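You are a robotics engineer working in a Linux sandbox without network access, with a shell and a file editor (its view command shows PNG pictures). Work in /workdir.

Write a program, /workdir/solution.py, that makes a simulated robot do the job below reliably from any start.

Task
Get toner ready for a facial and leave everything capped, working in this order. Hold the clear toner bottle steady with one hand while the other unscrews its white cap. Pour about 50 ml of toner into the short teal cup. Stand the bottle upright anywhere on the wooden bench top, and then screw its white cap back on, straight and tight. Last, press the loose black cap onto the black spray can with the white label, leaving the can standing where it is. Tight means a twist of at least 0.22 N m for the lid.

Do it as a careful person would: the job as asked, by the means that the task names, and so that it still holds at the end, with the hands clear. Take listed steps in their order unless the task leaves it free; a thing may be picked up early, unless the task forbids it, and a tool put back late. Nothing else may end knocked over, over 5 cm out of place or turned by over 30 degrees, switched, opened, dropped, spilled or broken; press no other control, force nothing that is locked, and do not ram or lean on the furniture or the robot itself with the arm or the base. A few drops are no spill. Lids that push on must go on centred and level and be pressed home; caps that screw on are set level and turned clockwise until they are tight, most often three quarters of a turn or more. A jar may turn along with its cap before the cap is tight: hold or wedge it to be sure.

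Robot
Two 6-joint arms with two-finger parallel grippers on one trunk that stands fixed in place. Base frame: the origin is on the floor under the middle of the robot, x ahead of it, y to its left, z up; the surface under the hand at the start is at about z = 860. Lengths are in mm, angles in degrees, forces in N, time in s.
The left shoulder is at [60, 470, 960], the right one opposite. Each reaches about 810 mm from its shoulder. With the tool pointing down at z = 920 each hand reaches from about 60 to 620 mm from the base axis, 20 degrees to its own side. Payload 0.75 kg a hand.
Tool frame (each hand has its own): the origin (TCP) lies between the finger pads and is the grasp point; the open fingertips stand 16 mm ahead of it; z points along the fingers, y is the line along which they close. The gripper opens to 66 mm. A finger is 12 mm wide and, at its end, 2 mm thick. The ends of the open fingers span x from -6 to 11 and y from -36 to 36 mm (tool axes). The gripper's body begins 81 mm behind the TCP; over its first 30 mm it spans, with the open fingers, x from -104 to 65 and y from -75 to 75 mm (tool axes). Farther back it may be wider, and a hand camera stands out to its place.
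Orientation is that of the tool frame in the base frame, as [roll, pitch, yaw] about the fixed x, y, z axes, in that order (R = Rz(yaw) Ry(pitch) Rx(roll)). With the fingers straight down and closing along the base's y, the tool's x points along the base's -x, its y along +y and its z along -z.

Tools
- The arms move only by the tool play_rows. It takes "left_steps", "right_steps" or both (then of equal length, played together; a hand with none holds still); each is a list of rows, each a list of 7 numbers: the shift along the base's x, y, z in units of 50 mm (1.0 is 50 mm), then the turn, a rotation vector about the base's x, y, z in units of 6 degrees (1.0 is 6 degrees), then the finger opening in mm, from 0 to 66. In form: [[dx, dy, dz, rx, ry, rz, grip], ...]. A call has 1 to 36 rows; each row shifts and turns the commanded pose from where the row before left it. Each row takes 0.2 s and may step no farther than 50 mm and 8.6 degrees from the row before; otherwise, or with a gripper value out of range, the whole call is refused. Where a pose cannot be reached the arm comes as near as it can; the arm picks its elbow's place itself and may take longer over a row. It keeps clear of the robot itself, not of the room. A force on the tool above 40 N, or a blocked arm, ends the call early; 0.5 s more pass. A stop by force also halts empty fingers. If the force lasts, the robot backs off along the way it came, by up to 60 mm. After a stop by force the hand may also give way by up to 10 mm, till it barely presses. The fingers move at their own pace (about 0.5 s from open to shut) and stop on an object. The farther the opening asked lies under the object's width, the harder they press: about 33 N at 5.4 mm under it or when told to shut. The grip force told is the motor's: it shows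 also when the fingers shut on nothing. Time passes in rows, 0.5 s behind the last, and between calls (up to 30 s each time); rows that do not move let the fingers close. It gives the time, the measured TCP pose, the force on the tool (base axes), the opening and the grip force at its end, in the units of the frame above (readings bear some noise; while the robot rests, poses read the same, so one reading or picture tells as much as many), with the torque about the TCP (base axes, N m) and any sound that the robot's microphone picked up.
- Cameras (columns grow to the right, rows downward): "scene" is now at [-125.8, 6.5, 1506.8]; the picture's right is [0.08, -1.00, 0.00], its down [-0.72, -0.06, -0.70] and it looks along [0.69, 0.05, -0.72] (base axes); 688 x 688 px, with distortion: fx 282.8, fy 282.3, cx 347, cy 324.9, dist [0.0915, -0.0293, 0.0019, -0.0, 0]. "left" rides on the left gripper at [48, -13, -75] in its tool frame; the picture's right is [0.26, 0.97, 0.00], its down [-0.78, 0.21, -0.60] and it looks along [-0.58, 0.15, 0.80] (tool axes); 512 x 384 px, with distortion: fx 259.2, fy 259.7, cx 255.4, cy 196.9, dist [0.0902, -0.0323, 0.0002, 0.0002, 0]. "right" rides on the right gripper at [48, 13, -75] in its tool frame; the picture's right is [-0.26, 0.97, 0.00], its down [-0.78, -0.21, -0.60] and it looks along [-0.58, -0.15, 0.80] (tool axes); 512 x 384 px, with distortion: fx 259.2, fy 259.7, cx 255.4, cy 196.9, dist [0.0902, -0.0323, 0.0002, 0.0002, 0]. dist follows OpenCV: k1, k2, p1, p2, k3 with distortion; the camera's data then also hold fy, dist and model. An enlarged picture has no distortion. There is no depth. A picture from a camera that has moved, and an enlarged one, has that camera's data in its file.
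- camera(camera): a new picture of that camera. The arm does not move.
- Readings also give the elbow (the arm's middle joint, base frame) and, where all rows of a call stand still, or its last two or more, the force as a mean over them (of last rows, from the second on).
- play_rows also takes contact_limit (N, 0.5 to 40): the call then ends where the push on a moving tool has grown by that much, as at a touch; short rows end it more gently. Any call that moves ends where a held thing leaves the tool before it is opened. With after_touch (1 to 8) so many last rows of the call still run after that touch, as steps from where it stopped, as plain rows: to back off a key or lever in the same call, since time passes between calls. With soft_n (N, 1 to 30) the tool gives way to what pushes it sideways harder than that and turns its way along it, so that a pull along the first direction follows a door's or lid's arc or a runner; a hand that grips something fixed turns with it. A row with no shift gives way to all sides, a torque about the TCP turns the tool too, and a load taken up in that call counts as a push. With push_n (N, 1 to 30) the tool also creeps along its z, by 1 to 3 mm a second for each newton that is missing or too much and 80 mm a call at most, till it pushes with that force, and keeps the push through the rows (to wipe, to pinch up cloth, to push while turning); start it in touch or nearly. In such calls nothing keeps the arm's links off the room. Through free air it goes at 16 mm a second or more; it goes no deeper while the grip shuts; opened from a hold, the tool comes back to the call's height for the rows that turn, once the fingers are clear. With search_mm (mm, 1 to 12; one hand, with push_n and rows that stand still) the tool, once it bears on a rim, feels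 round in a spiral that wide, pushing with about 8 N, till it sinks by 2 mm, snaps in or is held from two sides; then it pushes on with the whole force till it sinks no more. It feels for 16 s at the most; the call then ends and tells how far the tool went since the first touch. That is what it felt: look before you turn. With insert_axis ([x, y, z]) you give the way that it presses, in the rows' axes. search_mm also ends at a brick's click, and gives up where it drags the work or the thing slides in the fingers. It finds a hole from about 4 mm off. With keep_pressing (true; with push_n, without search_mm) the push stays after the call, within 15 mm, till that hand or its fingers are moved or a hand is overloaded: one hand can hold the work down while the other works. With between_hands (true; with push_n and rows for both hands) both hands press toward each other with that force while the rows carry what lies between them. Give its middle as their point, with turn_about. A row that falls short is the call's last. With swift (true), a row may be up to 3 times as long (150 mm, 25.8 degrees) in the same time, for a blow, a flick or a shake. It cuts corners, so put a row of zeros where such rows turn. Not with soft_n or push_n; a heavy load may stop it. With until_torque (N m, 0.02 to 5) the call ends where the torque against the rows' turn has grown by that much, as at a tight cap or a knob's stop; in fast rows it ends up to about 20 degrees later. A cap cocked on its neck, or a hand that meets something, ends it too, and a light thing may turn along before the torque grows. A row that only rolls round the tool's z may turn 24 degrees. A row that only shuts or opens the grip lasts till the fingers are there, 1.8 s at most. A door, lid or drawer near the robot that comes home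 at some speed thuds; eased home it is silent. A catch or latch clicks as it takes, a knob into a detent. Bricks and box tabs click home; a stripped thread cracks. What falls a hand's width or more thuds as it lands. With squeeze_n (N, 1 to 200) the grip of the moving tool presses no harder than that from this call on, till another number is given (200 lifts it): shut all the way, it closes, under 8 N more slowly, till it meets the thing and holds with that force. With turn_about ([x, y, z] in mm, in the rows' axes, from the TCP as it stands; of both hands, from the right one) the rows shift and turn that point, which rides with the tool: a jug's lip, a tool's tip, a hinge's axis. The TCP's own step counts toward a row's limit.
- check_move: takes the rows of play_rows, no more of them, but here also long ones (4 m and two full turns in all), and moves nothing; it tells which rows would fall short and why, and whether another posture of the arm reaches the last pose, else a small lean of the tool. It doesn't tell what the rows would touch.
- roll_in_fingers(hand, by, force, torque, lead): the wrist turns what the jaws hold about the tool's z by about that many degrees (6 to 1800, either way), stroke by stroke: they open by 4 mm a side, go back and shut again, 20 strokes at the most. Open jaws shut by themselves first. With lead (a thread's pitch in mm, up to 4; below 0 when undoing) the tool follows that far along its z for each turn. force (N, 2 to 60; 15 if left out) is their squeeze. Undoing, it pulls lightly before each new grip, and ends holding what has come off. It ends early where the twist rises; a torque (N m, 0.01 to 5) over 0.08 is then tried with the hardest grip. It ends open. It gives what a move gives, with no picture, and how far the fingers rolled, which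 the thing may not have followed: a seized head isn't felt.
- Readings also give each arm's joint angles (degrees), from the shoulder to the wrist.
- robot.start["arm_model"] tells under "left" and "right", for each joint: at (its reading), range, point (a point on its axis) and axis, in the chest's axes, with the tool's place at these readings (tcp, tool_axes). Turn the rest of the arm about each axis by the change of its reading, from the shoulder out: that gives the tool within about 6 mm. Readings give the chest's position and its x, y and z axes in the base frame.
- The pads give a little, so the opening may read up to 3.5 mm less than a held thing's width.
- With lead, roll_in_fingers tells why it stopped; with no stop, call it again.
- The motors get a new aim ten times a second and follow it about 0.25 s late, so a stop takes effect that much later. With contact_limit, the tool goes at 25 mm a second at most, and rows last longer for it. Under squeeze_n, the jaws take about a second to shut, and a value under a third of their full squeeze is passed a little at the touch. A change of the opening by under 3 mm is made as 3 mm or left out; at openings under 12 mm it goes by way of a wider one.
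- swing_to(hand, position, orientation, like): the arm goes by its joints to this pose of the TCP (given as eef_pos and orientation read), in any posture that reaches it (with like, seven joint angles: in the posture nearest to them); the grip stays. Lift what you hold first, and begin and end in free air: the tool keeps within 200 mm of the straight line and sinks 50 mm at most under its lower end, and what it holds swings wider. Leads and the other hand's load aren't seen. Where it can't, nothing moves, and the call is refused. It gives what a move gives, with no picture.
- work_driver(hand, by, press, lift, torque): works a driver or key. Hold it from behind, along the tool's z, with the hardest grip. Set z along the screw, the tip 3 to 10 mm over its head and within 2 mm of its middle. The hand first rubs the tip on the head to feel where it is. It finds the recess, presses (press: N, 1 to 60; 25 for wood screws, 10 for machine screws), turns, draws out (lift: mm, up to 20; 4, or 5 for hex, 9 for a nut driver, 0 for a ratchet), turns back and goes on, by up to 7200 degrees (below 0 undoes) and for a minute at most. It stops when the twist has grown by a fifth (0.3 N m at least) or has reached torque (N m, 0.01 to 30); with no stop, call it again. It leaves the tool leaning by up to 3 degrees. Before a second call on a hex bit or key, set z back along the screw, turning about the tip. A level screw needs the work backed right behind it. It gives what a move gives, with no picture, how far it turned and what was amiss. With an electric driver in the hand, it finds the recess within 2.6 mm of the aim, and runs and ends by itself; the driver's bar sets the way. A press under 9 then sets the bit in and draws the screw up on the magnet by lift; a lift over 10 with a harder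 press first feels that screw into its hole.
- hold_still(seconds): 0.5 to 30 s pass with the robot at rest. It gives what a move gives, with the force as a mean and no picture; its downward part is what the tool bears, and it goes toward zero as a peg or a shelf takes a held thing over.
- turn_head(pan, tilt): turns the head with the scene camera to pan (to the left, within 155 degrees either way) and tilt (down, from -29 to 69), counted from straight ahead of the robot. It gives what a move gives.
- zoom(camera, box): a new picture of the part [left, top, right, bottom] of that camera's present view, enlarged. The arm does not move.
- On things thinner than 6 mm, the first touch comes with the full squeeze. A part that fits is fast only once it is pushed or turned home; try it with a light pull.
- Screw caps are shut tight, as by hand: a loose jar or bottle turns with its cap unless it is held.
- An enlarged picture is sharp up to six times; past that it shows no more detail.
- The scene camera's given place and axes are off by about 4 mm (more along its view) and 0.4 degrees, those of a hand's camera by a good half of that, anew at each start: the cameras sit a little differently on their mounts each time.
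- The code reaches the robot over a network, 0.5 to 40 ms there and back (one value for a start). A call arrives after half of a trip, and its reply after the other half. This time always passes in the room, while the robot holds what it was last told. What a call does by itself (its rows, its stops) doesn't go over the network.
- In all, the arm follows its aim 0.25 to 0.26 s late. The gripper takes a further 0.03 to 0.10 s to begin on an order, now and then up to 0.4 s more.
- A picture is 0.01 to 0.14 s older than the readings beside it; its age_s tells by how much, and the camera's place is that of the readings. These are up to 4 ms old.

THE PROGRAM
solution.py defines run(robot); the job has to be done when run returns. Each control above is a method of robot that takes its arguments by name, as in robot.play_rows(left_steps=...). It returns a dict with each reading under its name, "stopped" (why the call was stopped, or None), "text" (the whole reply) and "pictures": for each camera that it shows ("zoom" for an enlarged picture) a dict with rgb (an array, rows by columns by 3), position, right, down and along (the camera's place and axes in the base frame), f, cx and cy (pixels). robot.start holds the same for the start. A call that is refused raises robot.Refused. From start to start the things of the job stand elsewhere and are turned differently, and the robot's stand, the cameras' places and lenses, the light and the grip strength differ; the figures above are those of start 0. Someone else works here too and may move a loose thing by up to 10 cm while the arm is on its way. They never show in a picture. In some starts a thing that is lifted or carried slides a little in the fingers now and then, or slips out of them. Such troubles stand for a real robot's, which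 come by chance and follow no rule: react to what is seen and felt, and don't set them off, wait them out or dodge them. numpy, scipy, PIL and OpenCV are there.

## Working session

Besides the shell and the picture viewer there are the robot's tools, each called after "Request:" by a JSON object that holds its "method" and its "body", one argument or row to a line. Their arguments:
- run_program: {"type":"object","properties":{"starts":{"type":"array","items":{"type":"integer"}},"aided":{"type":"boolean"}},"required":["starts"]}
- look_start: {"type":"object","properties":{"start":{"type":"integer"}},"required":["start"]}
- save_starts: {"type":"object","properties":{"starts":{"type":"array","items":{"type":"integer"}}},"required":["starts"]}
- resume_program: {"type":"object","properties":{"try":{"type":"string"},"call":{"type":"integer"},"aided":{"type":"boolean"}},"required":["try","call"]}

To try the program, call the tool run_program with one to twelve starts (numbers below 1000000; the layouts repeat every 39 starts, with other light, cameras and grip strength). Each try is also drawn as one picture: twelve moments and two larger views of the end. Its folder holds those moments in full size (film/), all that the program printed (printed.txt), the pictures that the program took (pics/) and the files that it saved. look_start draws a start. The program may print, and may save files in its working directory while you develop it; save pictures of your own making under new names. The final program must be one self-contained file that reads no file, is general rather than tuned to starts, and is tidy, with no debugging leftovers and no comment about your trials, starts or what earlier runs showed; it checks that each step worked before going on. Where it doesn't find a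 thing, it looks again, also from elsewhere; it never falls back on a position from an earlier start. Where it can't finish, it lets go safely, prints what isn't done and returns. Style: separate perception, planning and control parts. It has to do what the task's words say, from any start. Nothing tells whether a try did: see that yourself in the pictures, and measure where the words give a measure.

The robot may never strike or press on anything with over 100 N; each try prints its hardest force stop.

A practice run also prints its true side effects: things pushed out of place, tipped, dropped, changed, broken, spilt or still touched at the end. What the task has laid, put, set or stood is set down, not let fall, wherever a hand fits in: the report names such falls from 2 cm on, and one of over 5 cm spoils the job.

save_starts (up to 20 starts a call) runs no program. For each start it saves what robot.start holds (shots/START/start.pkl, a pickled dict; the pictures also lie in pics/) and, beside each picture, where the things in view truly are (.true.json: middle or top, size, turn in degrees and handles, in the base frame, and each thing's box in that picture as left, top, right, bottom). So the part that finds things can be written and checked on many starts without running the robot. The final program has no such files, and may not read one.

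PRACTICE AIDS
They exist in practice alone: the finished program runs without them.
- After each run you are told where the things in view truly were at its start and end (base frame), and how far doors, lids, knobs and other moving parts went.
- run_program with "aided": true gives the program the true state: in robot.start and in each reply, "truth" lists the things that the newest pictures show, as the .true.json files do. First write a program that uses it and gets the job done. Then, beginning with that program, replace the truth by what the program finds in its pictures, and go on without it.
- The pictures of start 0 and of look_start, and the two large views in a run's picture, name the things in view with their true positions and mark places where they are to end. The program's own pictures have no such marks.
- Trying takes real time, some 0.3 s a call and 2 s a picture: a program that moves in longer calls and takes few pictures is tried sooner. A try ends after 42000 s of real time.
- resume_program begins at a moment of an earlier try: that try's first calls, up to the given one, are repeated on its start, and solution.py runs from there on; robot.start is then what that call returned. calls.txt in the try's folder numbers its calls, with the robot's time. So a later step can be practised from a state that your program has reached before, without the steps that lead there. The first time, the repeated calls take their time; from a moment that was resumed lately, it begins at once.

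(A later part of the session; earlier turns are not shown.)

```bash
cd /workdir/dev; cat src/d_world.py src/d_find.py src/z_dbg.py
```

```text
# ======================================================================================
# Perception: what is where
# ======================================================================================

# A held thing: its shape, and its pose in the tool's frame.
Load = namedtuple("Load", "shape grip")


def box_skin(box):
    lines = [np.linspace(low, high, 2 + int((high - low) / 19)) for low, high in box]
    points = np.stack(np.meshgrid(*lines), -1).reshape(-1, 3)
    return points[np.isclose(points[..., None], box).any((1, 2))]


class Body:
    """The room that an arm takes up at given joints."""

    # Finger rail, motor, bracket and camera, in the tool's frame.
    BOXES = np.array([(-28, 28, -76, 76, -98, -72), (-38, 32, -27, 27, -140, -75), (-112, -35, -25, 25, -140, -95),
                      (30, 65, -25, 25, -92, -70)], float).reshape(-1, 3, 2)
    SKIN = np.concatenate([box_skin(box) for box in BOXES])

    def __init__(self, arm, q, width, load=None):
        self.tool, self.width, self.load = arm.true_pose(q), width, load
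        _, elbow, wrist = arm.chain(q + arm.error[:6])
        self.links = [(arm.shoulder, elbow, 45.0), (elbow, wrist, 40.0), (wrist, self.tool.apply([0, 0, -150]), 38.0)]

    @staticmethod
    def finger_size(back):
        """Half the breadth, and the thickness, of a finger this far behind its tip."""
        return 8.5 + 0.3 * back, 3.0 + 0.34 * back

    def balls(self):
        """Middles and radii of balls that cover hand and arm, without the fingers."""
        middles = [self.tool.apply(self.SKIN)] + [np.linspace(a, b, 9) for a, b, _ in self.links]
        return np.concatenate(middles), np.r_[np.zeros(len(self.SKIN)), np.repeat([r for _, _, r in self.links], 9)]

    @classmethod
    def tips(cls, width, load):
        """Points on the fingers and on what they hold, in the tool's frame."""
        back, across, outer, side = (a.ravel() for a in np.meshgrid([0, 15, 32, 50, 70], [-1, 0, 1], [0, 1], [-1, 1]))
        breadth, thickness = cls.finger_size(back)
        fingers = np.c_[2 + across * breadth, side * (width / 2 + outer * thickness), 16 - back]
        return np.r_[fingers, load.grip.apply(load.shape.skin)] if load else fingers

    def distance(self, points, ignored=()):
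        local = self.tool.inverse().apply(points)
        back, aside = 16 - local[..., 2], np.abs(local[..., 1]) - self.width / 2
        breadth, thickness = self.finger_size(np.clip(back, 0, 88))
        parts = [box_distance(np.stack([np.abs(local[..., 0] - 2) - breadth, np.maximum(-aside, aside - thickness),
                                        np.maximum(-back, back - 88)], -1))]
        parts += [box_distance(np.maximum(box[:, 0] - local, local - box[:, 1])) for box in self.BOXES]
        for a, b, radius in self.links:
            along = np.clip((points - a) @ (b - a) / ((b - a) @ (b - a)), 0, 1)
            parts.append(np.linalg.norm(points - a - along[..., None] * (b - a), axis=-1) - radius)
        if self.load and self.load.shape not in ignored:
            parts.append(self.load.shape.distance(self.load.grip.inverse().apply(local)))
        return np.min(parts, 0)


class World:
    """What is known of the things on the bench and in the hands."""

    def __init__(self, rig):
        self.rig = rig
        self.places = {}
        self.loads = dict.fromkeys(HANDS)
        self.clutter = None

    def body(self, hand):
        return Body(self.rig.arms[hand], self.rig.joints(hand), self.rig.width(hand), self.loads[hand])

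    def held_pose(self, hand):
        return self.rig.pose(hand) @ self.loads[hand].grip

    def distance(self, points, ignored=()):
        """How far points are from the known things on the bench."""
        return np.min([np.full(points.shape[:-1], 1e3)] + [shape.distance(place.inverse().apply(points))
                                                          for shape, place in self.places.items() if shape not in ignored], 0)

    def hider(self, ignored=(), bodies=None):
        """A test for points that lie inside the arms or the known things."""
        bodies = [self.body(hand) for hand in HANDS] if bodies is None else bodies
        return lambda points: np.min([self.distance(points, ignored)] + [body.distance(points, ignored) for body in bodies], 0) < 1


def visible_share(shape, pose, view, hidden):
    points = pose.apply(shape.outline(pose.inverse().apply(view.pose.p))[0])[::3]
    return np.mean(view.inside(view.project(points), 6) & ~hidden(sight_lines(points, view.pose.p)).any(1))


class Eyes:
    """Takes pictures, without moving the arms, and keeps the world up to date."""

    TILES = [(x, y) for x in (340, 560) for y in (-260, 0, 260, 480)]
    SLIDE = (2.5, 0.7, 6, 1, 5)  # a held thing hardly shifts or tips toward a finger
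    HAND_CAMERA_ERROR = 0.03  # radians; a smaller shift in a hand's picture is no sign that a thing has moved

    def __init__(self, rig, world):
        self.rig, self.world = rig, world

    def tiles(self):
        return [self.rig.zoom("scene", on_bench(tile), 150) for tile in self.TILES]

    def close_up(self, camera, shape, pose):
        return self.rig.zoom(camera, pose.apply([0, 0, shape.height / 2]), np.hypot(shape.height / 2, shape.radius) + 14)

    def shows(self, shape):
        """Whether a thing's last place is in plain view of the scene camera."""
        return visible_share(shape, self.world.places[shape], self.rig.lens("scene"), self.world.hider((shape,))) > 0.45

    def look(self, shape, guess):
        """The pose of a thing that stands near a guess, by the first camera that shows it from above; None if none does."""
        hidden = self.world.hider((shape,))
        for camera in ("scene", *HANDS):
            lens = self.rig.lens(camera)
            sight = guess.apply([0, 0, shape.height]) - lens.pose.p
            if unit(sight)[2] < -0.35 and visible_share(shape, guess, lens, hidden) > 0.3:
                view = self.close_up(camera, shape, guess)
                fit = best_fit(shape, guess, in_depth(view, guess), [EdgeFinder(view, hidden)], reaches=(8, 4, 2, 1))
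                if fit.support > 0.68 and fit.share > 0.25:
                    aim_error = 0.0 if camera == "scene" else self.HAND_CAMERA_ERROR * np.linalg.norm(sight)
                    return fit.pose if fit.pose.gap_to(guess)[0] >= aim_error else guess
        return None

    def look_at_part(self, shape, guess, wholes, spread=(6, 6, 0.5, 0.7, 0.7), reaches=(8, 4, 2, 1)):
        """The pose of a part that sits on one of the `wholes`, or None if the scene camera doesn't show it there."""
        view, hidden = self.close_up("scene", shape, guess), self.world.hider((shape, *wholes))
        fit = fit_shape(shape, guess, [EdgeFinder(view, hidden)], spread, reaches)
        return fit.pose if fit.support > 0.6 and fit.share > 0.25 else None

    def search(self, shape, views, centres, radius=145):
        """The likeliest pose of a shape in these views, or None."""
        hidden = self.world.hider((shape,))
        fits = [search_shape(shape, view, centre, radius, hidden) for view, centre in zip(views, centres)]
        fits = [fit for fit in fits if fit and self.world.distance(fit.pose.apply([0, 0, shape.height / 2]), (shape,)) > 8]
        return max(fits, key=lambda fit: fit.support * min(fit.share, 0.7)).pose if fits else None

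    def search_around(self, shape, point):
        return self.search(shape, [self.rig.zoom("scene", on_bench(point, shape.height / 2), 190)], [point])

    def doubtful(self, skipped):
        """The things on the bench that are in plain view of the scene camera, but not where they were."""
        places = {shape: place for shape, place in self.world.places.items() if shape not in skipped and self.shows(shape)}
        if not places:
            return []
        middles = np.array([place.apply([0, 0, shape.height / 2]) for shape, place in places.items()])
        centre = (middles.min(0) + middles.max(0)) / 2
        view = self.rig.zoom("scene", centre, np.linalg.norm(middles - centre, axis=1).max() + 90)
        fits = {shape: fit_shape(shape, place, [EdgeFinder(view, self.world.hider((shape,)))], FIXED, reaches=(4, 2, 1.5))
                for shape, place in places.items()}
        return [shape for shape, fit in fits.items() if fit.support < 0.6 or fit.pose.gap_to(places[shape])[0] > 5]

    def check_grip(self, hand, cameras=("scene",), spread=SLIDE, slides=(-10, -20)):
        """Measures anew how the held thing sits in the fingers; tells whether it was seen."""
        shape, grip = self.world.loads[hand]
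        tool, hidden = self.rig.pose(hand), self.world.hider((shape,))
        finders = [EdgeFinder(self.close_up(camera, shape, tool @ grip), hidden) for camera in cameras
                   if visible_share(shape, tool @ grip, self.rig.lens(camera), hidden) > 0.2]
        fit = best_fit(shape, grip, [slide * grip.axis for slide in slides if abs(slide) < shape.height / 3], finders,
                       spread=spread, reaches=(10, 5, 2.5, 1.5, 1), carriers=[tool] * len(finders))
        if fit.support > 0.5:
            self.world.loads[hand] = Load(shape, fit.pose)
        return fit.support > 0.5

    def cup_in_view(self, camera, cup):
        """The cup's pose as this camera sees it, or None if it isn't near this place."""
        view = self.close_up(camera, CUP, cup)
        fit = fit_shape(CUP, cup, [EdgeFinder(view, self.world.hider((CUP,)))], (10, 10, 3, 1, 1), reaches=(16, 8, 4, 2, 1))
        return fit.pose if fit.support > 0.5 and fit.pose.gap_to(cup)[0] < 25 else None

    def volume(self, camera, cup):
        """Millilitres in the cup (0 if no liquid shows); None if it has left the place where this camera saw it."""
        view = self.close_up(camera, CUP, cup)
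        fit = fit_shape(CUP, cup, [EdgeFinder(view, self.world.hider((CUP,)))], (8, 8, 3, 0.3, 0.3))
        if fit.support < 0.5 or fit.pose.gap_to(cup)[0] > 12:
            return None
        level, contrast = read_level(view, fit.pose)
        return cup_volume(level) if contrast > 0.38 else 0.0


def colour_match(shape, view, colour, attitude, places):
    """For each place, how well the picture's colours suit the shape standing or lying there."""
    eye = attitude.shifted(places.mean(0)).inverse().apply(view.pose.p)
    rim, _, outward, _ = shape.outline(eye)
    beside = (rim + 5 * unit(outward))[::max(1, len(rim) // 24)]
    total = 0
    for band in shape.bands:
        spread = np.array([0.08, 0.14, 0.25]) + 0.17 * np.abs(band.colour)
        likeness = np.exp(-0.5 * (((colour - band.colour) / spread) ** 2).sum(-1)).astype(np.float32)
        face = shape.wall(np.linspace(band.low, band.high, 3), heading(eye) + np.array([-45, -15, 15, 45]))
        if band.high > shape.height - 4 and eye[2] > shape.height:
            face = np.r_[face, shape.wall([shape.height], np.arange(0, 360, 45)) * [0.7, 0.7, 1]]
        around = beside[np.abs(beside[:, 2] - np.clip(beside[:, 2], band.low, band.high)) < 12]
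        for points, weight in ((face, 1.0), (around, -0.6)):
            if len(points):
                total = total + weight * view.sample(places[:, None] + attitude.apply(points), likeness)[0].mean(1)
    return total / len(shape.bands)


def search_shape(shape, view, centre, radius, hidden=None, attitudes=(standing((0, 0)),)):
    """The best fit of a shape on the bench within `radius` of `centre`, or None if it isn't seen there."""
    colour = log_colour(view.rgb)
    wood = wood_colour(colour)
    if wood is None:
        return None
    colour -= wood
    x, y = np.meshgrid(*[np.arange(-radius, radius + 1, 4.0)] * 2)
    places = np.c_[x.ravel() + centre[0], y.ravel() + centre[1], 0 * x.ravel()]
    peaks = []
    for attitude in attitudes:
        match = colour_match(shape, view, colour, attitude, places).reshape(x.shape)
        for k in np.flatnonzero((match == ndimage.maximum_filter(match, 7)) & (match > 0.3)):
            peaks.append((match.flat[k], attitude, places[k]))
    finder, best, best_worth = EdgeFinder(view, hidden), None, 0.0
    for _, attitude, place in sorted(peaks, key=lambda peak: -peak[0])[:4]:
        spread = STANDING if abs(attitude.axis[2]) > 0.9 else LOOSE
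        guess = attitude.shifted(place)
        fit = best_fit(shape, guess, in_depth(view, guess), [finder], spread=spread, reaches=(8, 4, 2, 1.2))
        if fit.support > 0.74 and fit.share > 0.45:
            match = colour_match(shape, view, colour, fit.pose, np.zeros((1, 3)))[0]
            if match > 0.3 and match * fit.support > best_worth:
                best, best_worth = fit, match * fit.support
    return best


class Clutter:
    """Where things of unknown shape may be: the space that no view has seen through to bare wood."""

    CORNER, CELL, CELLS = np.array([200.0, -440.0, BENCH_Z + 5]), 8.0, (72, 145, 20)
    OVERHANG = 50.0  # the farthest that a handle or spout stands out over the foot of its thing

    def __init__(self, views):
        self.points = self.CORNER + self.CELL * np.moveaxis(np.indices(self.CELLS), 0, -1)
        flat = self.points.reshape(self.CELLS[0], -1, 3)
        solid = np.ones(flat.shape[:2], bool)
        for view in views:
            wood, inside = view.sample(flat, cv2.erode(wood_mask(view.rgb).astype(np.uint8), square(3)) * np.uint8(255))
            rays = unit(flat - view.pose.p)
            solid &= ~((wood > 200) & inside & (rays[..., 2] < -0.35) & (rays @ view.pose.axis > 0.5))
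        self.solid = solid.reshape(self.CELLS)
        self.front = self.points[np.argmax(self.solid[:, :, 0].mean(1) < 0.5), 0, 0, 0]
        self.solid[self.points[..., 0] < self.front + 30] = False
        self.field = None

    def settle(self, known):
        """Takes out the known things (shape: pose) and what rests on nothing, and measures distances."""
        for shape, pose in known.items():
            self.solid[np.linalg.norm((self.points - pose.p)[..., :2], axis=-1) < shape.radius + 16] = False
        ground = cv2.morphologyEx(self.solid[:, :, 0].astype(np.uint8), cv2.MORPH_OPEN, square(2)) > 0
        self.solid &= (self.CELL * ndimage.distance_transform_edt(~ground) < self.OVERHANG)[..., None]
        labels, _ = ndimage.label(self.solid)
        self.solid &= np.isin(labels, labels[:, :, 0][ground])
        solid = np.pad(self.solid, ((0, 0), (0, 0), (0, 14)))
        self.field = self.CELL * (ndimage.distance_transform_edt(~solid) - ndimage.distance_transform_edt(solid))

    def distance(self, points):
        cells = (points.reshape(-1, 3) - self.CORNER).T / self.CELL
        within = ndimage.map_coordinates(self.field, cells, order=1, mode="nearest").reshape(points.shape[:-1])
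        return within + np.maximum(self.CORNER[0] - points[..., 0], 0)


def cup_inner_radius(height):
    return 27.0 + 0.095 * (height - CUP_FLOOR)


def cup_volume(level):
    """Millilitres in the cup at a level above the bench."""
    low, high = cup_inner_radius(CUP_FLOOR), cup_inner_radius(level)
    return max(0.0, np.pi * (level - CUP_FLOOR) * (low * low + low * high + high * high) / 3000)


def far_wall(cup, eye, levels):
    """Points on the cup's inner wall across from the eye, a row for each level, and which show over the rim."""
    eye = cup.inverse().apply(eye)
    z, angle = np.meshgrid(levels, np.radians(heading(-eye) + np.linspace(-50, 50, 41)), indexing="ij")
    points = np.stack([cup_inner_radius(z) * np.cos(angle), cup_inner_radius(z) * np.sin(angle), z], -1)
    at_rim = meet_level(eye, points - eye, CUP.height)
    return cup.apply(points), np.hypot(at_rim[..., 0], at_rim[..., 1]) < cup_inner_radius(CUP.height) - 2


def unseen_volume(cup, eye):
    """The millilitres up to which the level is hidden behind the cup's rim."""
    levels = np.arange(0, 62, 0.5)
    return cup_volume(levels[np.argmax(far_wall(cup, eye, levels)[1].sum(1) > 8)] + 3)


def read_level(view, cup):
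    """The level at which the teal inner wall gives way to grey liquid, and the contrast of that edge."""
    levels = np.arange(0, 62, 0.1)
    points, shown = far_wall(cup, view.pose.p, levels)
    redness = view.sample(points, log_colour(view.rgb)[..., 0])[0]

    def contrast(gap):
        return [np.median(step[ok]) if ok.sum() > 8 else 0.0 for step, ok in zip(redness[:-gap] - redness[gap:], shown)]

    coarse = np.r_[np.zeros(15), contrast(30), np.zeros(15)]
    fine = np.r_[np.zeros(7), contrast(14), np.zeros(7)]
    best = int(np.argmax(coarse + fine))
    return levels[best], max(coarse[best], fine[best])




import pickle, os, time, traceback
np.set_printoptions(suppress=True,linewidth=200,precision=1)
LOG=[]; STACK=[]; OUT=open('dbg.txt','w'); J=[None]
def say(*a): print(' '*len(STACK),*a,file=OUT,flush=True)
TN={BOTTLE:'toner bottle',OPEN_BOTTLE:'toner bottle',LID:'lid',CUP:'mixing cup',CAN:'deodorant can',CAPPED_CAN:'deodorant can',CAP:'deodorant can cap',CAP_RIM:'deodorant can cap',COLLAR:'toner bottle'}
class Spy:
    def __init__(s,robot):
        s._r=robot; s.start=robot.start; s.Refused=robot.Refused; s.n=0; s.truth={}
    def __getattr__(s,name):
        f=getattr(s._r,name)
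        def g(**kw):
            s.n+=1; r=f(**kw); rig=J[0].rig
            for t in r.get('truth') or []: s.truth[t['name']]=t
            if name in('camera','zoom'):
                pic=dict(list(r['pictures'].values())[0]); v=rig._view(kw['camera'],pic); W=J[0].world
                pic['rgb']=cv2.imencode('.jpg',pic['rgb'],[1,97,cv2.IMWRITE_JPEG_SAMPLING_FACTOR,cv2.IMWRITE_JPEG_SAMPLING_FACTOR_444])[1]
                LOG.append(dict(tag=f'{s.n}:'+'/'.join(STACK[-3:]),cam=kw['camera']+('_zoom' if name=='zoom' else ''),pic=pic,pose=tuple(v.pose),truth=r.get('truth'),t=rig.reading['t'],
                    tool={h:tuple(rig.pose(h)) for h in HANDS},q={h:rig.joints(h) for h in HANDS},w={h:rig.width(h) for h in HANDS},places={k.name:tuple(p) for k,p in W.places.items()},
                    loads={h:l and (l.shape.name,tuple(l.grip)) for h,l in W.loads.items()}))
            extra=[l for l in r['text'].split('\n') if not l.startswith(('left_','right_','chest','head','t:','stops so far')) and 'joints allow' not in l and ('heard' in l or name not in('camera','zoom'))]
            if extra or r['stopped']: say('!',s.n,name,r['stopped'],str(extra)[:200])
            return r
        return g
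def brief(x):
    if isinstance(x,Shape): return x.name
    if isinstance(x,Approach): return f'{x.hand} q{x.joints.round()} {x.tool.p-860*UP} az{x.tool.azimuth:.0f}'
    if isinstance(x,Pour): return f'pour az{x.azimuth:.0f} side{x.side} h{np.round(x.heights).astype(int).tolist()} q{x.joints.round()}'
    if isinstance(x,Pose): return str(x.p-860*UP)
    if isinstance(x,(float,np.floating)): return '%.2f'%x
    if isinstance(x,np.ndarray): return str(x)
    if isinstance(x,(list,tuple)) and len(x)<5: return '('+','.join(brief(y) for y in x)+')'
    if isinstance(x,(str,int,bool,type(None),np.bool_)): return str(x)
    return '.'
def tpose(shape):
    t=J[0].rig.robot.truth.get(TN.get(shape)); 
    return t and (np.array(t.get('centre') or t.get('top'))-860*UP)
def trace(cls,name,enter=True,post=None,quiet=False):
    f=getattr(cls,name)
    def g(self,*a,**k):
        rig=J[0].rig; head=f"{name}({','.join(brief(x) for x in a)})"
        if enter: say(f"[{rig.robot.n} L{len(LOG)} t{rig.reading['t']:.0f}]",head)
        STACK.append(name); t=time.process_time()
        try: r=f(self,*a,**k)
        except Exception as e:
            STACK.pop(); say('EXC',name,repr(e)[:150]); raise
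        STACK.pop(); t=time.process_time()-t; p=post(self,r,*a,**k) if post else ''
        if (not enter or post) and not (quiet and not r): say('' if enter else f'L{len(LOG)}',head if not enter else name,'->',brief(r),p,'cpu%.0f'%t if t>2 else '')
        return r
    g.__name__=name; setattr(cls,name,g)
def state(h):
    rig=J[0].rig; return f"{h} {rig.pose(h).p-860*UP} F{rig.force(h)} w{rig.width(h)} ff{rig.reading[h+'_finger_force']}"
def heldvs(h):
    W=J[0].world; l=W.loads[h]
    if not l: return ''
    P=W.held_pose(h); c={LID:9,CAP:24.5}.get(l.shape,69); t=tpose(l.shape)
    return f'grip{l.grip.p} tilt{angle_between(P.axis,UP):.1f} mid{P.apply([0,0,c])-860*UP} true{t}'
for n in 'survey uncap pour recap cap_can steady_bottle unscrew seat_lid tighten take set_down let_go find find_by_hand release lift run_toner fetch_cap fit_cap press_cap aim_pour start_lid'.split(): trace(Job,n)
trace(Job,'close',False,lambda s,r,h,sh:state(h))
trace(Job,'lid_comes_off',False,lambda s,r:state('right')+' '+state('left'))
trace(Job,'lid_height',False,lambda s,r:state('right'))
trace(Rig,'lean',False,lambda s,r,h,n:state(h))
trace(Job,'tighten',False)
trace(Eyes,'look_at_part',False,lambda s,r,sh,*a,**k:f'true{tpose(sh)}')
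trace(Job,'measure',False,lambda s,r:f"t{s.rig.reading['t']} tilt{angle_between(s.world.held_pose('left').axis,UP):.1f}")
trace(Rig,'twist',False,lambda s,r,h:f'q6 {s.joints(h)[5]}')
trace(Eyes,'look',False,lambda s,r,sh,*a,**k:f'true{tpose(sh)}')
trace(Eyes,'search',False)
trace(Eyes,'cup_in_view',False)
_rl=read_level
def read_level(v,c):
    r=_rl(v,c); say('level %.1f contrast %.2f'%r); return r
trace(Eyes,'doubtful',False,quiet=True)
trace(Eyes,'check_grip',False,lambda s,r,h,*a,**k:heldvs(h))
for n in 'take steadying work_spot put_aside lid_azimuth pour watch take_cap cap_over_can'.split(): trace(Planner,n,False)
def run(robot):
    job=J[0]=Job(Spy(robot))
    try: job.do()
    except Exception: traceback.print_exc(file=OUT); print('CRASH',traceback.format_exc()[-300:])
    finally:
        rig=job.rig; C=rig.calibration; say('end',rig.robot.n,rig.reading['t'],[round(C.misfit(t,C.scene_error,rig.arms[t.hand].error).std(),1).item() for t in C.ties])
        for k in('toner bottle','lid','mixing cup','deodorant can','deodorant can cap'): say({a:b for a,b in rig.robot.truth.get(k,{}).items() if a not in('size','box')})
        pickle.dump(LOG,open('log.pkl','wb')); pickle.dump(dict(start=robot.start,err={h:rig.arms[h].error for h in HANDS},scene=C.scene_error,solid=job.world.clutter and np.packbits(job.world.clutter.solid),front=job.world.clutter and job.world.clutter.front),open('cal.pkl','wb'))
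```

```bash
cd /workdir/dev; cat src/c_shapes.py; cat src/e_plan.py
```

```text
# ======================================================================================
# Perception: the things of the job as turned shapes, fitted to their outlines in pictures
# ======================================================================================

# How the inner side of an edge differs from the outer one, as weights on log red, green and blue.
PALE, DARK, TEAL, COOL = (-0.3, 0, 1.3), (-0.6, -0.4, 0), (-1.0, 0.5, 0.5), (-1.5, 0, 1.5)

# Log colours of surfaces, counted from that of the bench.
WHITE, CLEAR, GREEN_BLUE = (-0.16, -0.26, 0.28), (-0.19, -0.26, -0.05), (-0.79, -0.21, -0.4)
GLOSSY_BLACK, MATT_BLACK = (-0.17, -0.28, -1.1), (-0.07, -0.15, -1.1)

Band = namedtuple("Band", "low high colour")
Side = namedtuple("Side", "low high look")
Ring = namedtuple("Ring", "radius height facing look")


class Shape:
    """A turned shape: its profile (height, radius), its bands of colour and the edges that it shows.

    A Side is the silhouette between two heights. A Ring is a circular edge whose outer side lies
    `facing` (1: beyond a top face, -1: below a bottom face, 0: outward from a flat ring).
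    """

    def __init__(self, name, profile, bands, edges):
        self.name = name
        self.heights, self.radii = np.array(profile, float).T
        self.height, self.radius = self.heights[-1], self.radii.max()
        self.bands, self.edges = bands, edges
        self.skin = self.wall(np.linspace(0, self.height, 2 + int(self.height / 12)), np.arange(0, 360, 30))

    def radius_at(self, z):
        return np.interp(z, self.heights, self.radii)

    def wall(self, heights, bearings):
        z, angle = (a.ravel() for a in np.meshgrid(heights, np.radians(bearings)))
        return np.c_[self.radius_at(z) * np.cos(angle), self.radius_at(z) * np.sin(angle), z]

    def distance(self, points):
        """Roughly how far points (in the shape's frame) lie outside it."""
        z = points[..., 2]
        return box_distance(np.stack([np.hypot(points[..., 0], points[..., 1]) - self.radius_at(z),
                                      np.maximum(-z, z - self.height)], -1))

    def outline(self, eye):
        """Edge points seen from `eye` (all in the shape's frame), their tangents, outward ways and looks."""
        bearing, distance = np.arctan2(eye[1], eye[0]), np.hypot(eye[0], eye[1]) + 1e-6
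        rows = []
        for edge in self.edges:
            if isinstance(edge, Side):
                z = np.tile(np.arange(edge.low, edge.high + 0.1, 1.5), 2)
                r = self.radius_at(z)
                slope = self.radius_at(z + 0.5) - self.radius_at(z - 0.5)
                cosine = (r + slope * (eye[2] - z)) / distance
                angle = bearing + np.arccos(np.clip(cosine, -1, 1)) * np.repeat([1, -1], len(z) // 2)
                radial = np.c_[np.cos(angle), np.sin(angle), 0 * z]
                tangent, outward, keep = radial * slope[:, None] + UP, radial - slope[:, None] * UP, np.abs(cosine) < 0.95
            else:
                angle = np.linspace(0, 2 * np.pi, int(max(16, 3.5 * edge.radius)), endpoint=False)
                r, z = np.full_like(angle, edge.radius), np.full_like(angle, edge.height)
                radial = np.c_[np.cos(angle), np.sin(angle), 0 * z]
                wall_seen = distance * np.cos(angle - bearing) > edge.radius
                face_seen = (eye[2] - edge.height) * edge.facing > 0
                keep = (wall_seen != face_seen) | (edge.facing == 0)
                tangent, outward = np.cross(UP, radial), radial + edge.facing * UP
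            points = radial * r[:, None] + z[:, None] * UP
            rows.append(np.c_[points, tangent, outward, np.tile(edge.look, (len(z), 1))][keep])
        rows = np.concatenate(rows)
        rows = rows[self.distance(sight_lines(rows[:, :3], eye)).min(1) > -0.7]
        return rows[:, :3], rows[:, 3:6], rows[:, 6:9], rows[:, 9:]


def sight_lines(points, eye):
    """Points along the way from each point toward the eye."""
    way = eye - points
    length = np.linalg.norm(way, axis=-1, keepdims=True)
    return points[:, None] + (way / length * np.minimum(length - 25, 450))[:, None] * np.linspace(0.075, 1, 56)[:, None] ** 2


BOTTLE_BODY = [(0, 22.0), (3, 25.0), (88, 25.0), (95, 23.6), (104, 19.5), (113, 14.5), (118, 12.7)]
BOTTLE_BANDS = [Band(4, 14, CLEAR), Band(35, 65, WHITE), Band(88, 110, CLEAR)]
BOTTLE_EDGES = [Side(6, 78, COOL), Ring(22.7, 0.5, -1, COOL)]
COLLAR_SEAT, LID_SEAT, MOUTH = 119.0, 123.0, 138.0
COLLAR_EDGES = [Ring(14.9, COLLAR_SEAT + 2, 1, PALE), Ring(14.9, COLLAR_SEAT, -1, PALE)]

BOTTLE = Shape("toner bottle", BOTTLE_BODY + [(LID_SEAT - 0.1, 12.7), (LID_SEAT, 14.9), (141, 14.9)],
               BOTTLE_BANDS + [Band(126, 140, WHITE)], BOTTLE_EDGES + [Side(125, 139, PALE), Ring(14.9, 141, 1, PALE)])
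OPEN_BOTTLE = Shape("open bottle", BOTTLE_BODY + [(121, 11.0), (MOUTH, 11.0)], BOTTLE_BANDS, BOTTLE_EDGES + COLLAR_EDGES)
COLLAR = Shape("bottle's collar", [(0, 14.9), (2, 14.9)], [], [Ring(14.9, 2, 1, PALE), Ring(14.9, 0, -1, PALE)])
LID = Shape("white cap", [(0, 14.9), (18, 14.9)], [Band(3, 17, WHITE)],
            [Side(2, 16, PALE), Ring(14.9, 18, 1, PALE), Ring(14.9, 0, -1, PALE)])
CAN = Shape("spray can", [(0, 19.5), (2, 21.9), (83, 21.9), (90, 19.8), (98, 15.5), (104, 11.2), (108, 10.5),
                          (108.1, 5.6), (122, 5.6)],
            [Band(25, 70, WHITE), Band(86, 102, GLOSSY_BLACK), Band(112, 121, WHITE)],
            [Side(82, 102, DARK), Side(20, 78, COOL), Side(3, 12, DARK), Side(110, 120.5, PALE),
             Ring(5.6, 122, 1, PALE), Ring(20.0, 0.3, -1, DARK)])
CAP = Shape("black cap", [(0, 21.6), (48.8, 21.6)], [Band(4, 22, MATT_BLACK), Band(28, 48, MATT_BLACK)],
            [Side(2, 47, DARK), Ring(21.6, 48.8, 1, DARK), Ring(21.6, 0.2, -1, DARK)])
CAP_RIM = Shape("black cap's rim", [(0, 21.6), (20, 21.6)], [], [Side(2, 18, DARK), Ring(21.6, 1.6, -1, DARK)])
CAPPED_CAN = Shape("capped can", [(0, 19.5), (2, 21.9), (83, 21.9), (90, 21.6), (139.5, 21.6)],
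                   [Band(25, 70, WHITE), Band(94, 138, MATT_BLACK)],
                   [Side(92, 137, DARK), Side(20, 78, COOL), Side(3, 12, DARK), Ring(21.6, 139.5, 1, DARK), Ring(20.0, 0.3, -1, DARK)])
CUP = Shape("teal cup", [(0, 29.4), (69.3, 35.8)], [Band(6, 30, GREEN_BLUE), Band(40, 66, GREEN_BLUE)],
            [Side(3, 67, TEAL), Ring(35.8, 69.3, 1, TEAL), Ring(29.4, 0, -1, TEAL)])

CUP_FLOOR = 4.5

# support: the part of the visible outline that has an edge; share: the part of the outline that is visible
Fit = namedtuple("Fit", "pose support share")


class EdgeFinder:
    """Looks for a shape's edges in one view. `hidden` tells which points in space are inside other things."""

    def __init__(self, view, hidden=None):
        self.view, self.hidden = view, hidden
        self.log = np.log(blur(view.rgb.astype(np.float32), 1.0) + 12)

    def search(self, shape, pose, reach):
        """Edge points (shape's frame), picture normals, pixels found, weights, and pixels per mm."""
        view = self.view
        points, tangents, outward, looks = shape.outline(pose.inverse().apply(view.pose.p))
        world = pose.apply(points)
        pixels = view.project(world)
        scale = view.focal[0] / np.linalg.norm(world - view.pose.p, axis=1)
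        keep = view.inside(pixels, 6)
        if self.hidden is not None:
            keep &= ~self.hidden(sight_lines(world, view.pose.p)).any(1)
        if not keep.any():
            return None
        points, tangents, outward, looks, world, pixels, scale = (
            a[keep] for a in (points, tangents, outward, looks, world, pixels, scale))
        along = unit(view.project(world + 0.1 * tangents @ pose.R.T) - pixels)
        normals = along[:, ::-1] * [1, -1]
        normals *= np.sign(((view.project(world + 0.1 * outward @ pose.R.T) - pixels) * normals).sum(1))[:, None]
        count = int(np.ceil(max(reach * np.median(scale), 2.5) * 2))
        offsets = np.arange(-count - 3, count + 4) / 2
        strip = 0
        for aside in (-1.5, 0, 1.5):
            grid = (pixels[:, None] + aside * along[:, None] + offsets[:, None] * normals[:, None]).astype(np.float32)
            strip = strip + cv2.remap(self.log, grid[..., 0], grid[..., 1], cv2.INTER_LINEAR, borderMode=cv2.BORDER_REPLICATE)
        signal = np.einsum("nkc,nc->nk", strip / 3, looks)
        contrast = signal[:, :-6] - signal[:, 6:]
        offsets = offsets[3:-3]
        best = np.argmax(contrast * (1 - 0.4 * (offsets / offsets[-1]) ** 2), axis=1)
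        peak = contrast[np.arange(len(best)), best]
        near = (np.abs(offsets - offsets[best, None]) <= 2) * np.maximum(contrast - 0.6 * peak[:, None], 0) + 1e-9
        found = pixels + normals * ((near * offsets).sum(1) / near.sum(1))[:, None]
        return points, normals, found, np.clip((peak - 0.05) / 0.12, 0, 1), scale


STANDING = (30, 30, 1e-3, 1e-3, 1e-3)
FIXED = (0.8, 0.8, 1e-3, 1e-3, 1e-3)
LOOSE = (15, 15, 15, 8, 8)


def fit_shape(shape, guess, finders, spread=STANDING, reaches=(6, 3, 1.5, 1), carriers=None):
    """The pose near `guess` at which the shape's edges fit the pictures.

    `spread` is how far shift and tilt may be from the guess. With `carriers` (a tool pose for each
    picture) the shape rides in the hand, and the poses are in the tool's frame.
    """
    spread, pivot = np.array(spread, float), np.array([0, 0, shape.height / 2])
    carriers = carriers or [Pose(np.zeros(3), np.eye(3))] * len(finders)

    def placed(x):
        return guess @ Pose(np.zeros(3), np.eye(3)).turned(turn([x[3], x[4], 0]), pivot).shifted(x[:3])

    def misfit(x):
        return np.concatenate([((finder.view.project((carrier @ placed(x)).apply(points)) - found) * normals).sum(1) / scale
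                               for finder, carrier, (points, normals, found, _, scale) in edges])

    x = np.zeros(5)
    for reach in reaches:
        edges = [(finder, carrier, finder.search(shape, carrier @ placed(x), reach)) for finder, carrier in zip(finders, carriers)]
        edges = [edge for edge in edges if edge[2] is not None]
        if not edges:
            return Fit(guess, 0.0, 0.0)
        strength = np.concatenate([edge[2][3] for edge in edges])
        noise = np.concatenate([0.6 + 1.5 / edge[2][4] for edge in edges])
        for width in (reach, reach / 2, reach / 3):
            weight = np.sqrt(strength / (1 + (misfit(x) / (width * noise)) ** 2) ** 2) / noise
            x = least_squares(lambda x: np.r_[misfit(x) * weight, x / spread], x, x_scale=spread, max_nfev=3).x
    whole = sum(len(shape.outline((carrier @ placed(x)).inverse().apply(finder.view.pose.p))[0]) for finder, carrier, _ in edges)
    return Fit(placed(x), np.mean(strength * (np.abs(misfit(x)) < noise)), len(strength) / whole)


def best_fit(shape, guess, shifts, finders, **options):
    """Like fit_shape, but a poor fit is also tried from the guess moved by each of these shifts."""
    best = fit_shape(shape, guess, finders, **options)
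    for shift in shifts:
        if best.support < 0.9:
            fit = fit_shape(shape, guess.shifted(shift), finders, **options)
            best = fit if fit.support > best.support + 0.04 else best
    return best


def in_depth(view, pose):
    """Shifts over the bench toward a camera and away from it, which a picture hardly tells apart."""
    return np.outer([-11, 11], unit((pose.p - view.pose.p) * [1, 1, 0]))


# ======================================================================================
# Planning: grasps, spots, ways and the pour, by reach and clearance
# ======================================================================================

# How a thing is taken: TCP height, run-in along the fingers, opening before, and opening read when held.
Grasp = namedtuple("Grasp", "height run_in opening width")
GRASPS = {BOTTLE: Grasp(66, 80, OPEN, 47.5), OPEN_BOTTLE: Grasp(66, 80, OPEN, 47.5),
          LID: Grasp(20.5, 38, 46, 28.2), CAP: Grasp(34, 70, 58, 41.9)}
HOLD_PITCH = 10        # low enough for the other hand to turn above the bottle
LIFT = 30              # things are lifted straight by this much before they are carried
CAP_HOVER, CAP_REST = 134.0, 91.5
LEAST_CLEARANCE, AMPLE_CLEARANCE = 6.0, 30.0
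LEAST_ELBOW = 39       # in a straighter arm the joints' friction reads as a force near the robot's limit

# A hand, the joints at which its straight approach begins, and the tool pose at which that ends.
Approach = namedtuple("Approach", "hand joints tool")


def grasp_pose(shape, place, azimuth, pitch):
    return Pose(place.apply([0, 0, GRASPS[shape].height]), tool_axes(azimuth, pitch))


def backed(tool, distance):
    return tool.shifted(-distance * tool.axis)


def nominal_load(shape, pitch):
    return Load(shape, grasp_pose(shape, standing((0, 0)), 0, pitch).inverse() @ standing((0, 0)))


def holding(load, xy, height, azimuth):
    """The tool pose, pointing along `azimuth`, at which a held thing is upright at this place."""
    hand = load.grip.inverse()
    return standing(xy, height, azimuth - hand.azimuth) @ hand


def lid_tool(arm, xy, wound):
    """The tool pose around the cap on a standing bottle, with the wrist wound up by so much for a stroke."""
    return Pose(on_bench(xy, LID_SEAT + GRASPS[LID].height), tool_axes(heading(xy[:2] - arm.shoulder[:2]) - wound, 90))


def strain(q):
    """How awkward a posture is: wrist nearly straight, arm nearly stretched, or a joint near its end."""
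    stretch = max(0, 60 - q[2]) + 4 * max(0, 46 - q[2])
    return 0.5 * (max(0, 28 - abs(q[4])) + stretch + max(0, abs(q[3]) - 115) + max(0, abs(q[5]) - 145))


def plan_of(verdict):
    return verdict and verdict[2]


def best_verdict(options, judge, accept=bool):
    """The best among options (cost, arguments...). `judge` gives a verdict (clearance, further cost, plan) or None.

    `accept` is a costly further test, made only of plans that would be the best so far.
    """
    best, best_worth = None, -np.inf
    for cost, *arguments in sorted(options, key=lambda option: option[0]):
        if AMPLE_CLEARANCE - cost <= best_worth:
            break
        verdict = judge(*arguments)
        if verdict and verdict[0] >= LEAST_CLEARANCE:
            worth = min(verdict[0], AMPLE_CLEARANCE) - cost - verdict[1]
            if worth > best_worth and accept(verdict):
                best, best_worth = (verdict[0], cost + verdict[1], verdict[2]), worth
    return best


def best_of(options, judge, accept=bool):
    return plan_of(best_verdict(options, judge, accept))


class Pour:
    """The bottle tips about the level line along `azimuth`, to one `side`, while its lip comes over the cup."""

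    TILTS = (0, 18, 35, 50, 65, 80, 95, 110)
    SHORT = (86, 52, 8, 8, 8, 8, 8, 8)  # how far the lip is short of the cup's middle at each tilt
    hand = "left"

    def __init__(self, load, cup, azimuth, side, extra):
        self.cup, self.azimuth, self.side, self.extra = cup, azimuth, side, extra
        self.path, self.lookout = None, None  # the left arm's joints at each tilt, and those of the watching right arm
< truncated lines 284-384 >
...ike = arm.true_pose(start + share * (goal - start))
            axes = about_z(self.radial(hand, point) - self.radial(hand, like.p)) @ like.R
            poses.append(Pose(point, turn_between(axes @ axis, UP) @ axes))
            needs.append(0.0)
            while True:
                q = arm.solve(poses[-1].shifted(needs[-1] * UP), q)
                if q is None or needs[-1] > 200:
                    return None
                lack = wish - self.gap(hand, q)
                if lack <= 0:
                    break
                needs[-1] += lack + 8
        steps = np.abs(np.arange(len(poses)) - np.arange(len(poses))[:, None])
        rises = np.max(np.array(needs) - 22 * np.maximum(steps - 1, 0), axis=1)
        path = arm.trace([pose.shifted(rise * UP) for pose, rise in zip(poses, rises)], start)
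        if path is None or np.abs(path[-1] - goal).max() > 40 or any(abs(q[4]) < 8 or q[2] < LEAST_ELBOW for q in path):
            return None
        return np.sum(rises + 15), path

    def crossings(self, hand, start, goal, lowest, wish):
        """Ways across, the lowest first. A held thing goes round other things rather than over them."""
        if self.world.loads[hand]:
            ends = np.array([self.arms[hand].true_pose(q).p for q in (start, goal)])
            spots = self.spots(50, margin=45, step=60)
            lengths = np.linalg.norm((spots - ends[:, None])[..., :2], axis=-1)
            vias = spots[np.argsort(lengths.sum(0) - 0.5 * lengths.min(0))[:14 * (lengths.sum(0).min() > 250)]]
            ways = [self.carry(hand, start, via, goal, wish + 2) for via in (ends.mean(0), *vias)]
            yield from (way[1] for way in sorted(filter(None, ways), key=lambda way: way[0]))
        for level in range(lowest, 441, 40):
            yield [self.raised(hand, start, level), self.raised(hand, goal, level)]

    def route(self, hand, goal, lowest=40):
        """Three ways, as joint readings, from here to `goal`: up, across and down."""
        start = self.rig.joints(hand)
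        for wish in (22, 10):
            first, last = min(wish, self.gap(hand, start)) - 4, min(wish, self.gap(hand, goal)) - 4
            for way in self.crossings(hand, start, goal, lowest, wish):
                if self.gap(hand, *way) > (50 if start[4] * goal[4] < 0 else wish - 2) \
                        and self.gap(hand, start, way[0]) > first and self.gap(hand, way[-1], goal) > last:
                    return [start, way[0]], way, [way[-1], goal]
        raise Trouble(f"there is no clear way for the {hand} hand")

    def swung_out(self, hand):
        """Joints at which a hand with a load no longer hides what it does now."""
        q = self.rig.joints(hand)
        q[0] = min(q[0], max(q[0] - 30, 5))
        options = [self.raised(hand, q, level) for level in range(100, 301, 40)]
        return next((q for q in options if self.gap(hand, q) > 25), options[-1])

    # ---- taking and setting down

    def taking(self, hand, shape, place, azimuth, pitch, bend=0, others=()):
        tool, grasp = grasp_pose(shape, place, azimuth, pitch), GRASPS[shape]
        verdict = self.assess(hand, [backed(tool, grasp.run_in), tool, tool.shifted(LIFT * UP)], grasp.opening,
                              None, bend, (shape,), others)
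        return verdict and (*verdict[:2], Approach(hand, verdict[2][0], tool))

    def setting(self, hand, load, xy, azimuth, bend, others=()):
        tool, grasp = holding(load, xy, 0, azimuth), GRASPS[load.shape]
        down = self.assess(hand, [tool.shifted(LIFT * UP), tool], grasp.opening, load, bend, (load.shape,), others)
        away = down and self.assess(hand, [tool, backed(tool, grasp.run_in)], grasp.opening, None, bend, (load.shape,), others)
        return away and (min(down[0], away[0]), max(down[1], away[1]), Approach(hand, down[2][0], tool))

    def takings(self, hand, shape, pitch, bend=0, others=()):
        """The verdict on the best way to take a standing thing at this pitch."""
        place, widest = self.world.places[shape], 170 if pitch > 65 else 80
        return best_verdict([(0.1 * abs(aside), self.radial(hand, place.p) + aside) for aside in range(-widest, widest + 1, 10)],
                            lambda azimuth: self.taking(hand, shape, place, azimuth, pitch, bend, others))

    def take(self, hand, shape, pitches):
        """How to take a standing thing; the first of the pitches is preferred."""
        others = [self.world.body(OTHER[hand])]
        return best_of([(0.6 * abs(pitch - pitches[0]), pitch) for pitch in pitches],
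                       lambda pitch: self.takings(hand, shape, pitch, 0, others))

    def spots(self, room, margin=85, step=20):
        """Points of the bench top, `margin` or more from its edge, with this much free room around them."""
        x, y = np.meshgrid(np.arange(self.world.clutter.front + margin, 600, step), np.arange(-380, 400, step))
        points = np.c_[x.ravel(), y.ravel(), np.full(x.size, BENCH_Z + 10)]
        return points[np.minimum(self.world.distance(points), self.world.clutter.distance(points)) > room]

    def put_aside(self, hand, near=None):
        """Where and how to set the held thing down, out of the way and near a point or else near by."""
        load, near = self.world.loads[hand], self.rig.pose(hand).p if near is None else near
        others, bend = [self.world.body(OTHER[hand])], self.bend(hand)
        spots = self.spots(load.shape.radius + 30)
        crowding = np.maximum(0, 110 - np.minimum(self.world.distance(spots), others[0].distance(spots + 50 * UP)))
        return best_of([(0.05 * np.linalg.norm((spot - near)[:2]) + 0.3 * crowd + 0.1 * abs(aside), spot, self.radial(hand, spot) + aside)
                        for spot, crowd in zip(spots, crowding) for aside in (-40, -20, 0, 20, 40)],
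                       lambda spot, azimuth: self.setting(hand, load, spot, azimuth, bend, others))

    # ---- the bottle

    def turning(self, xy, holder, wound=75):
        """How the right hand comes down on the bottle's neck, wound up for a stroke, while `holder` has the bottle."""
        tool = lid_tool(self.arms["right"], xy, wound)
        verdict = self.assess("right", [backed(tool, GRASPS[LID].run_in), tool], GRASPS[LID].opening,
                              ignored=(BOTTLE, OPEN_BOTTLE), others=[holder])
        return verdict and (*verdict[:2], Approach("right", verdict[2][0], tool))

    def steadied(self, shape, xy, azimuth):
        """Judges a hold on a standing bottle that lets the right hand work on its cap, in the scene camera's view."""
        hold = self.taking("left", shape, standing(xy), azimuth, HOLD_PITCH, -1)
        if not hold or hold[0] < LEAST_CLEARANCE:
            return None
        holder = Body(self.arms["left"], self.arms["left"].solve(hold[2].tool, hold[2].joints), GRASPS[BOTTLE].width)
        turning = self.turning(xy, holder)
        seen = visible_share(COLLAR, standing(xy, COLLAR_SEAT), self.rig.lens("scene"), self.world.hider((shape,), [holder]))
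        return turning and seen > 0.6 and (min(hold[0], turning[0] + 15), hold[1] + turning[1] + 60 * (1 - seen), hold[2])

    def steadying(self, shape):
        """How to hold the bottle where it stands; None if that is no place to work on it."""
        xy = self.world.places[shape].p
        if not 300 < self.reach("right", xy) < 520 or self.world.distance(xy + 40 * UP, (shape,)) < shape.radius + 20:
            return None
        return best_of([(0.1 * abs(aside), self.radial("left", xy) + aside) for aside in range(-45, 46, 15)],
                       lambda azimuth: self.steadied(shape, xy, azimuth))

    def work_spot(self):
        """Where and how to stand the held bottle to work on it."""
        load, bend = self.world.loads["left"], self.bend("left")
        spots = self.spots(load.shape.radius + 24, margin=65)
        spots = spots[[330 < self.reach("right", spot) < 512 for spot in spots]]
        crowding = np.maximum(0, 90 - self.world.distance(spots)) + np.maximum(0, self.world.clutter.front + 85 - spots[:, 0])

        def judge(spot, azimuth):
            setting = self.setting("left", load, spot, azimuth, bend)
            hold = setting and setting[0] > LEAST_CLEARANCE and self.steadied(load.shape, spot, azimuth)
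            return hold and (min(setting[0], hold[0] - 4), setting[1] + hold[1] + self.hindrance(spot), setting[2])

        return best_of([(0.04 * abs(self.reach("right", spot) - 460) + 0.03 * max(0, self.reach("left", spot) - 650)
                         + 0.2 * crowd + 0.1 * abs(aside), spot, self.radial("left", spot) + aside)
                        for spot, crowd in zip(spots, crowding) for aside in range(-45, 46, 15)], judge)

    def hindrance(self, spot):
        """How much a bottle at this spot would be in the right hand's way to the can and its cap."""
        cost = 0.0
        for shape in {CAN, CAP} & set(self.world.places):
            place = self.world.places[shape].p
            behind, aside, _ = (place - spot) @ about_z(self.radial("right", place))
            cost += 0.2 * max(0, 100 - abs(aside)) * (0 < behind < 170)
        return cost

    def lid_azimuth(self, xy):
        """How to turn the hand with the white cap over the neck so that the scene camera sees cap and collar."""
        load, scene, holder = self.world.loads["right"], self.rig.lens("scene"), self.world.body("left")

        def judge(azimuth):
            tool = holding(load, xy, MOUTH + 3, azimuth)
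            verdict = self.assess("right", [tool.shifted(18 * UP), tool], GRASPS[LID].width, bend=self.bend("right"))
            if verdict is None:
                return None
            hidden = self.world.hider((OPEN_BOTTLE,), [holder, Body(self.arms["right"], verdict[2][-1], GRASPS[LID].width)])
            seen = visible_share(LID, tool @ load.grip, scene, hidden) + visible_share(COLLAR, standing(xy, COLLAR_SEAT), scene, hidden)
            return AMPLE_CLEARANCE, 40 * (2 - seen), Approach("right", verdict[2][0], tool)

        return best_of([(0.05 * abs(wound - 80), self.radial("right", xy) + wound) for wound in range(-60, 141, 10)], judge)

    # ---- the pour

    def pour(self):
        load, cup, bend = self.world.loads["left"], self.world.places[CUP], self.bend("left")

        def judge(azimuth, side, extra):
            plan = Pour(load, cup, azimuth, side, extra)
            verdict = self.assess("left", [plan.tool(tilt) for tilt in Pour.TILTS], GRASPS[BOTTLE].width, load, bend, (CUP,))
            plan.path = plan_of(verdict)
            return verdict and (*verdict[:2], plan)

        def watched(verdict):
            plan = plan_of(verdict)
            plan.lookout = self.watch(plan)
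            return plan.lookout is not None

        return best_of([(0.08 * abs(aside) + 12 * (side < 0) + 0.5 * extra, self.radial("left", cup.p) + aside, side, extra)
                        for aside in range(-90, 91, 10) for side in (1, -1) for extra in (0, 20, 45)], judge, watched)

    def viewpoint(self, hand, target, elevations, points, others):
        """Joints at which a hand's camera sees these points, from near the first of the elevations."""
        arm, lens = self.arms[hand], self.rig.lens(hand)
        mount = self.rig.pose(hand).inverse() @ lens.pose
        rays = lens.rays([(lens.centre[0], row) for row in (90, 190, 270, 330)]) @ lens.pose.R

        def judge(elevation, distance, azimuth, ray, spin):
            sight = tool_axes(azimuth, elevation, spin)
            camera = Pose(target - distance * sight[:, 2], sight @ turn_between(mount.R @ ray, UP) @ mount.R)
            q = arm.solve(camera @ mount.inverse(), np.zeros(6), margin=8)
            if q is None or abs(q[4]) < 14 or q[2] < LEAST_ELBOW + 7:
                return None
            body = Body(arm, q, OPEN)
            seen = 1 - self.world.hider((CUP,), [body, *others])(sight_lines(points, camera.p)).any(1).mean()
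            return seen > 0.6 and (self.clearance([body], (), others) - 25, strain(q) + 40 * (1 - seen), q)

        return best_of([(1.5 * abs(elevation - elevations[0]) + 0.02 * distance + 0.1 * abs(aside) + 0.02 * abs(spin) + k,
                         elevation, distance, self.radial(hand, target) + aside, ray, spin)
                        for elevation in elevations for distance in range(260, 661, 80) for aside in (-40, -20, 0, 20, 40)
                        for k, ray in enumerate(rays) for spin in (-150, -110, -60, 0, 60, 110, 150)], judge)

    def watch(self, pour):
        """Joints at which the right camera looks into the cup, past the pouring bottle."""
        cup = pour.cup
        others = [Body(self.arms["left"], q, GRASPS[BOTTLE].width, pour.load) for q in pour.path[::3]]
        inside = cup.apply(CUP.wall([CUP.height], np.arange(0, 360, 30)) * [0.8, 0.8, 1])
        behind = (inside - cup.p) @ about_z(self.radial("right", cup.p))[:, 0]
        return self.viewpoint("right", cup.p + 45 * UP, (52, 49, 46, 43, 40), inside[behind < 8], others)

    # ---- the can

    def cappings(self, hand, load, bend, others=()):
        """The verdict on the best way to set the held black cap on the can, if possible with its rim in view."""
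        can, grasp, scene = self.world.places[CAN].p, GRASPS[CAP], self.rig.lens("scene")

        def judge(azimuth):
            tool = holding(load, can, CAP_REST, azimuth)
            down = self.assess(hand, [holding(load, can, CAP_HOVER + 6, azimuth), tool], grasp.opening, load, bend, (CAN, CAP), others)
            away = down and self.assess(hand, [tool, backed(tool, grasp.run_in)], grasp.opening, None, bend, (CAN, CAP), others)
            if away is None:
                return None
            body = Body(self.arms[hand], down[2][0], grasp.width)
            seen = visible_share(CAP_RIM, standing(can, CAP_HOVER + 6), scene, self.world.hider((CAP,), [body]))
            return min(down[0], away[0]), max(down[1], away[1]) + 20 * max(0, 0.5 - seen), Approach(hand, down[2][0], tool)

        return best_verdict([(0.1 * abs(aside), self.radial(hand, can) + aside) for aside in range(-90, 91, 10)], judge)

    def cap_over_can(self, hand):
        return plan_of(self.cappings(hand, self.world.loads[hand], self.bend(hand), [self.world.body(OTHER[hand])]))

    def take_cap(self, for_can=True):
        """Which hand takes the black cap, and how; `for_can` so that it can also set it on the can."""
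        def judge(hand, pitch, bend):
            capping = self.cappings(hand, nominal_load(CAP, pitch), bend) if for_can else (AMPLE_CLEARANCE, 0)
            taking = capping and self.takings(hand, CAP, pitch, bend)
            return taking and (min(taking[0], capping[0]), (taking[1] + capping[1]) / 2, taking[2])

        return best_of([(0.15 * abs(pitch - 60), hand, pitch, bend)
                        for hand in HANDS for pitch in (90, 75, 67, 60, 52, 45, 38, 32, 28) for bend in (1, -1)], judge)
```

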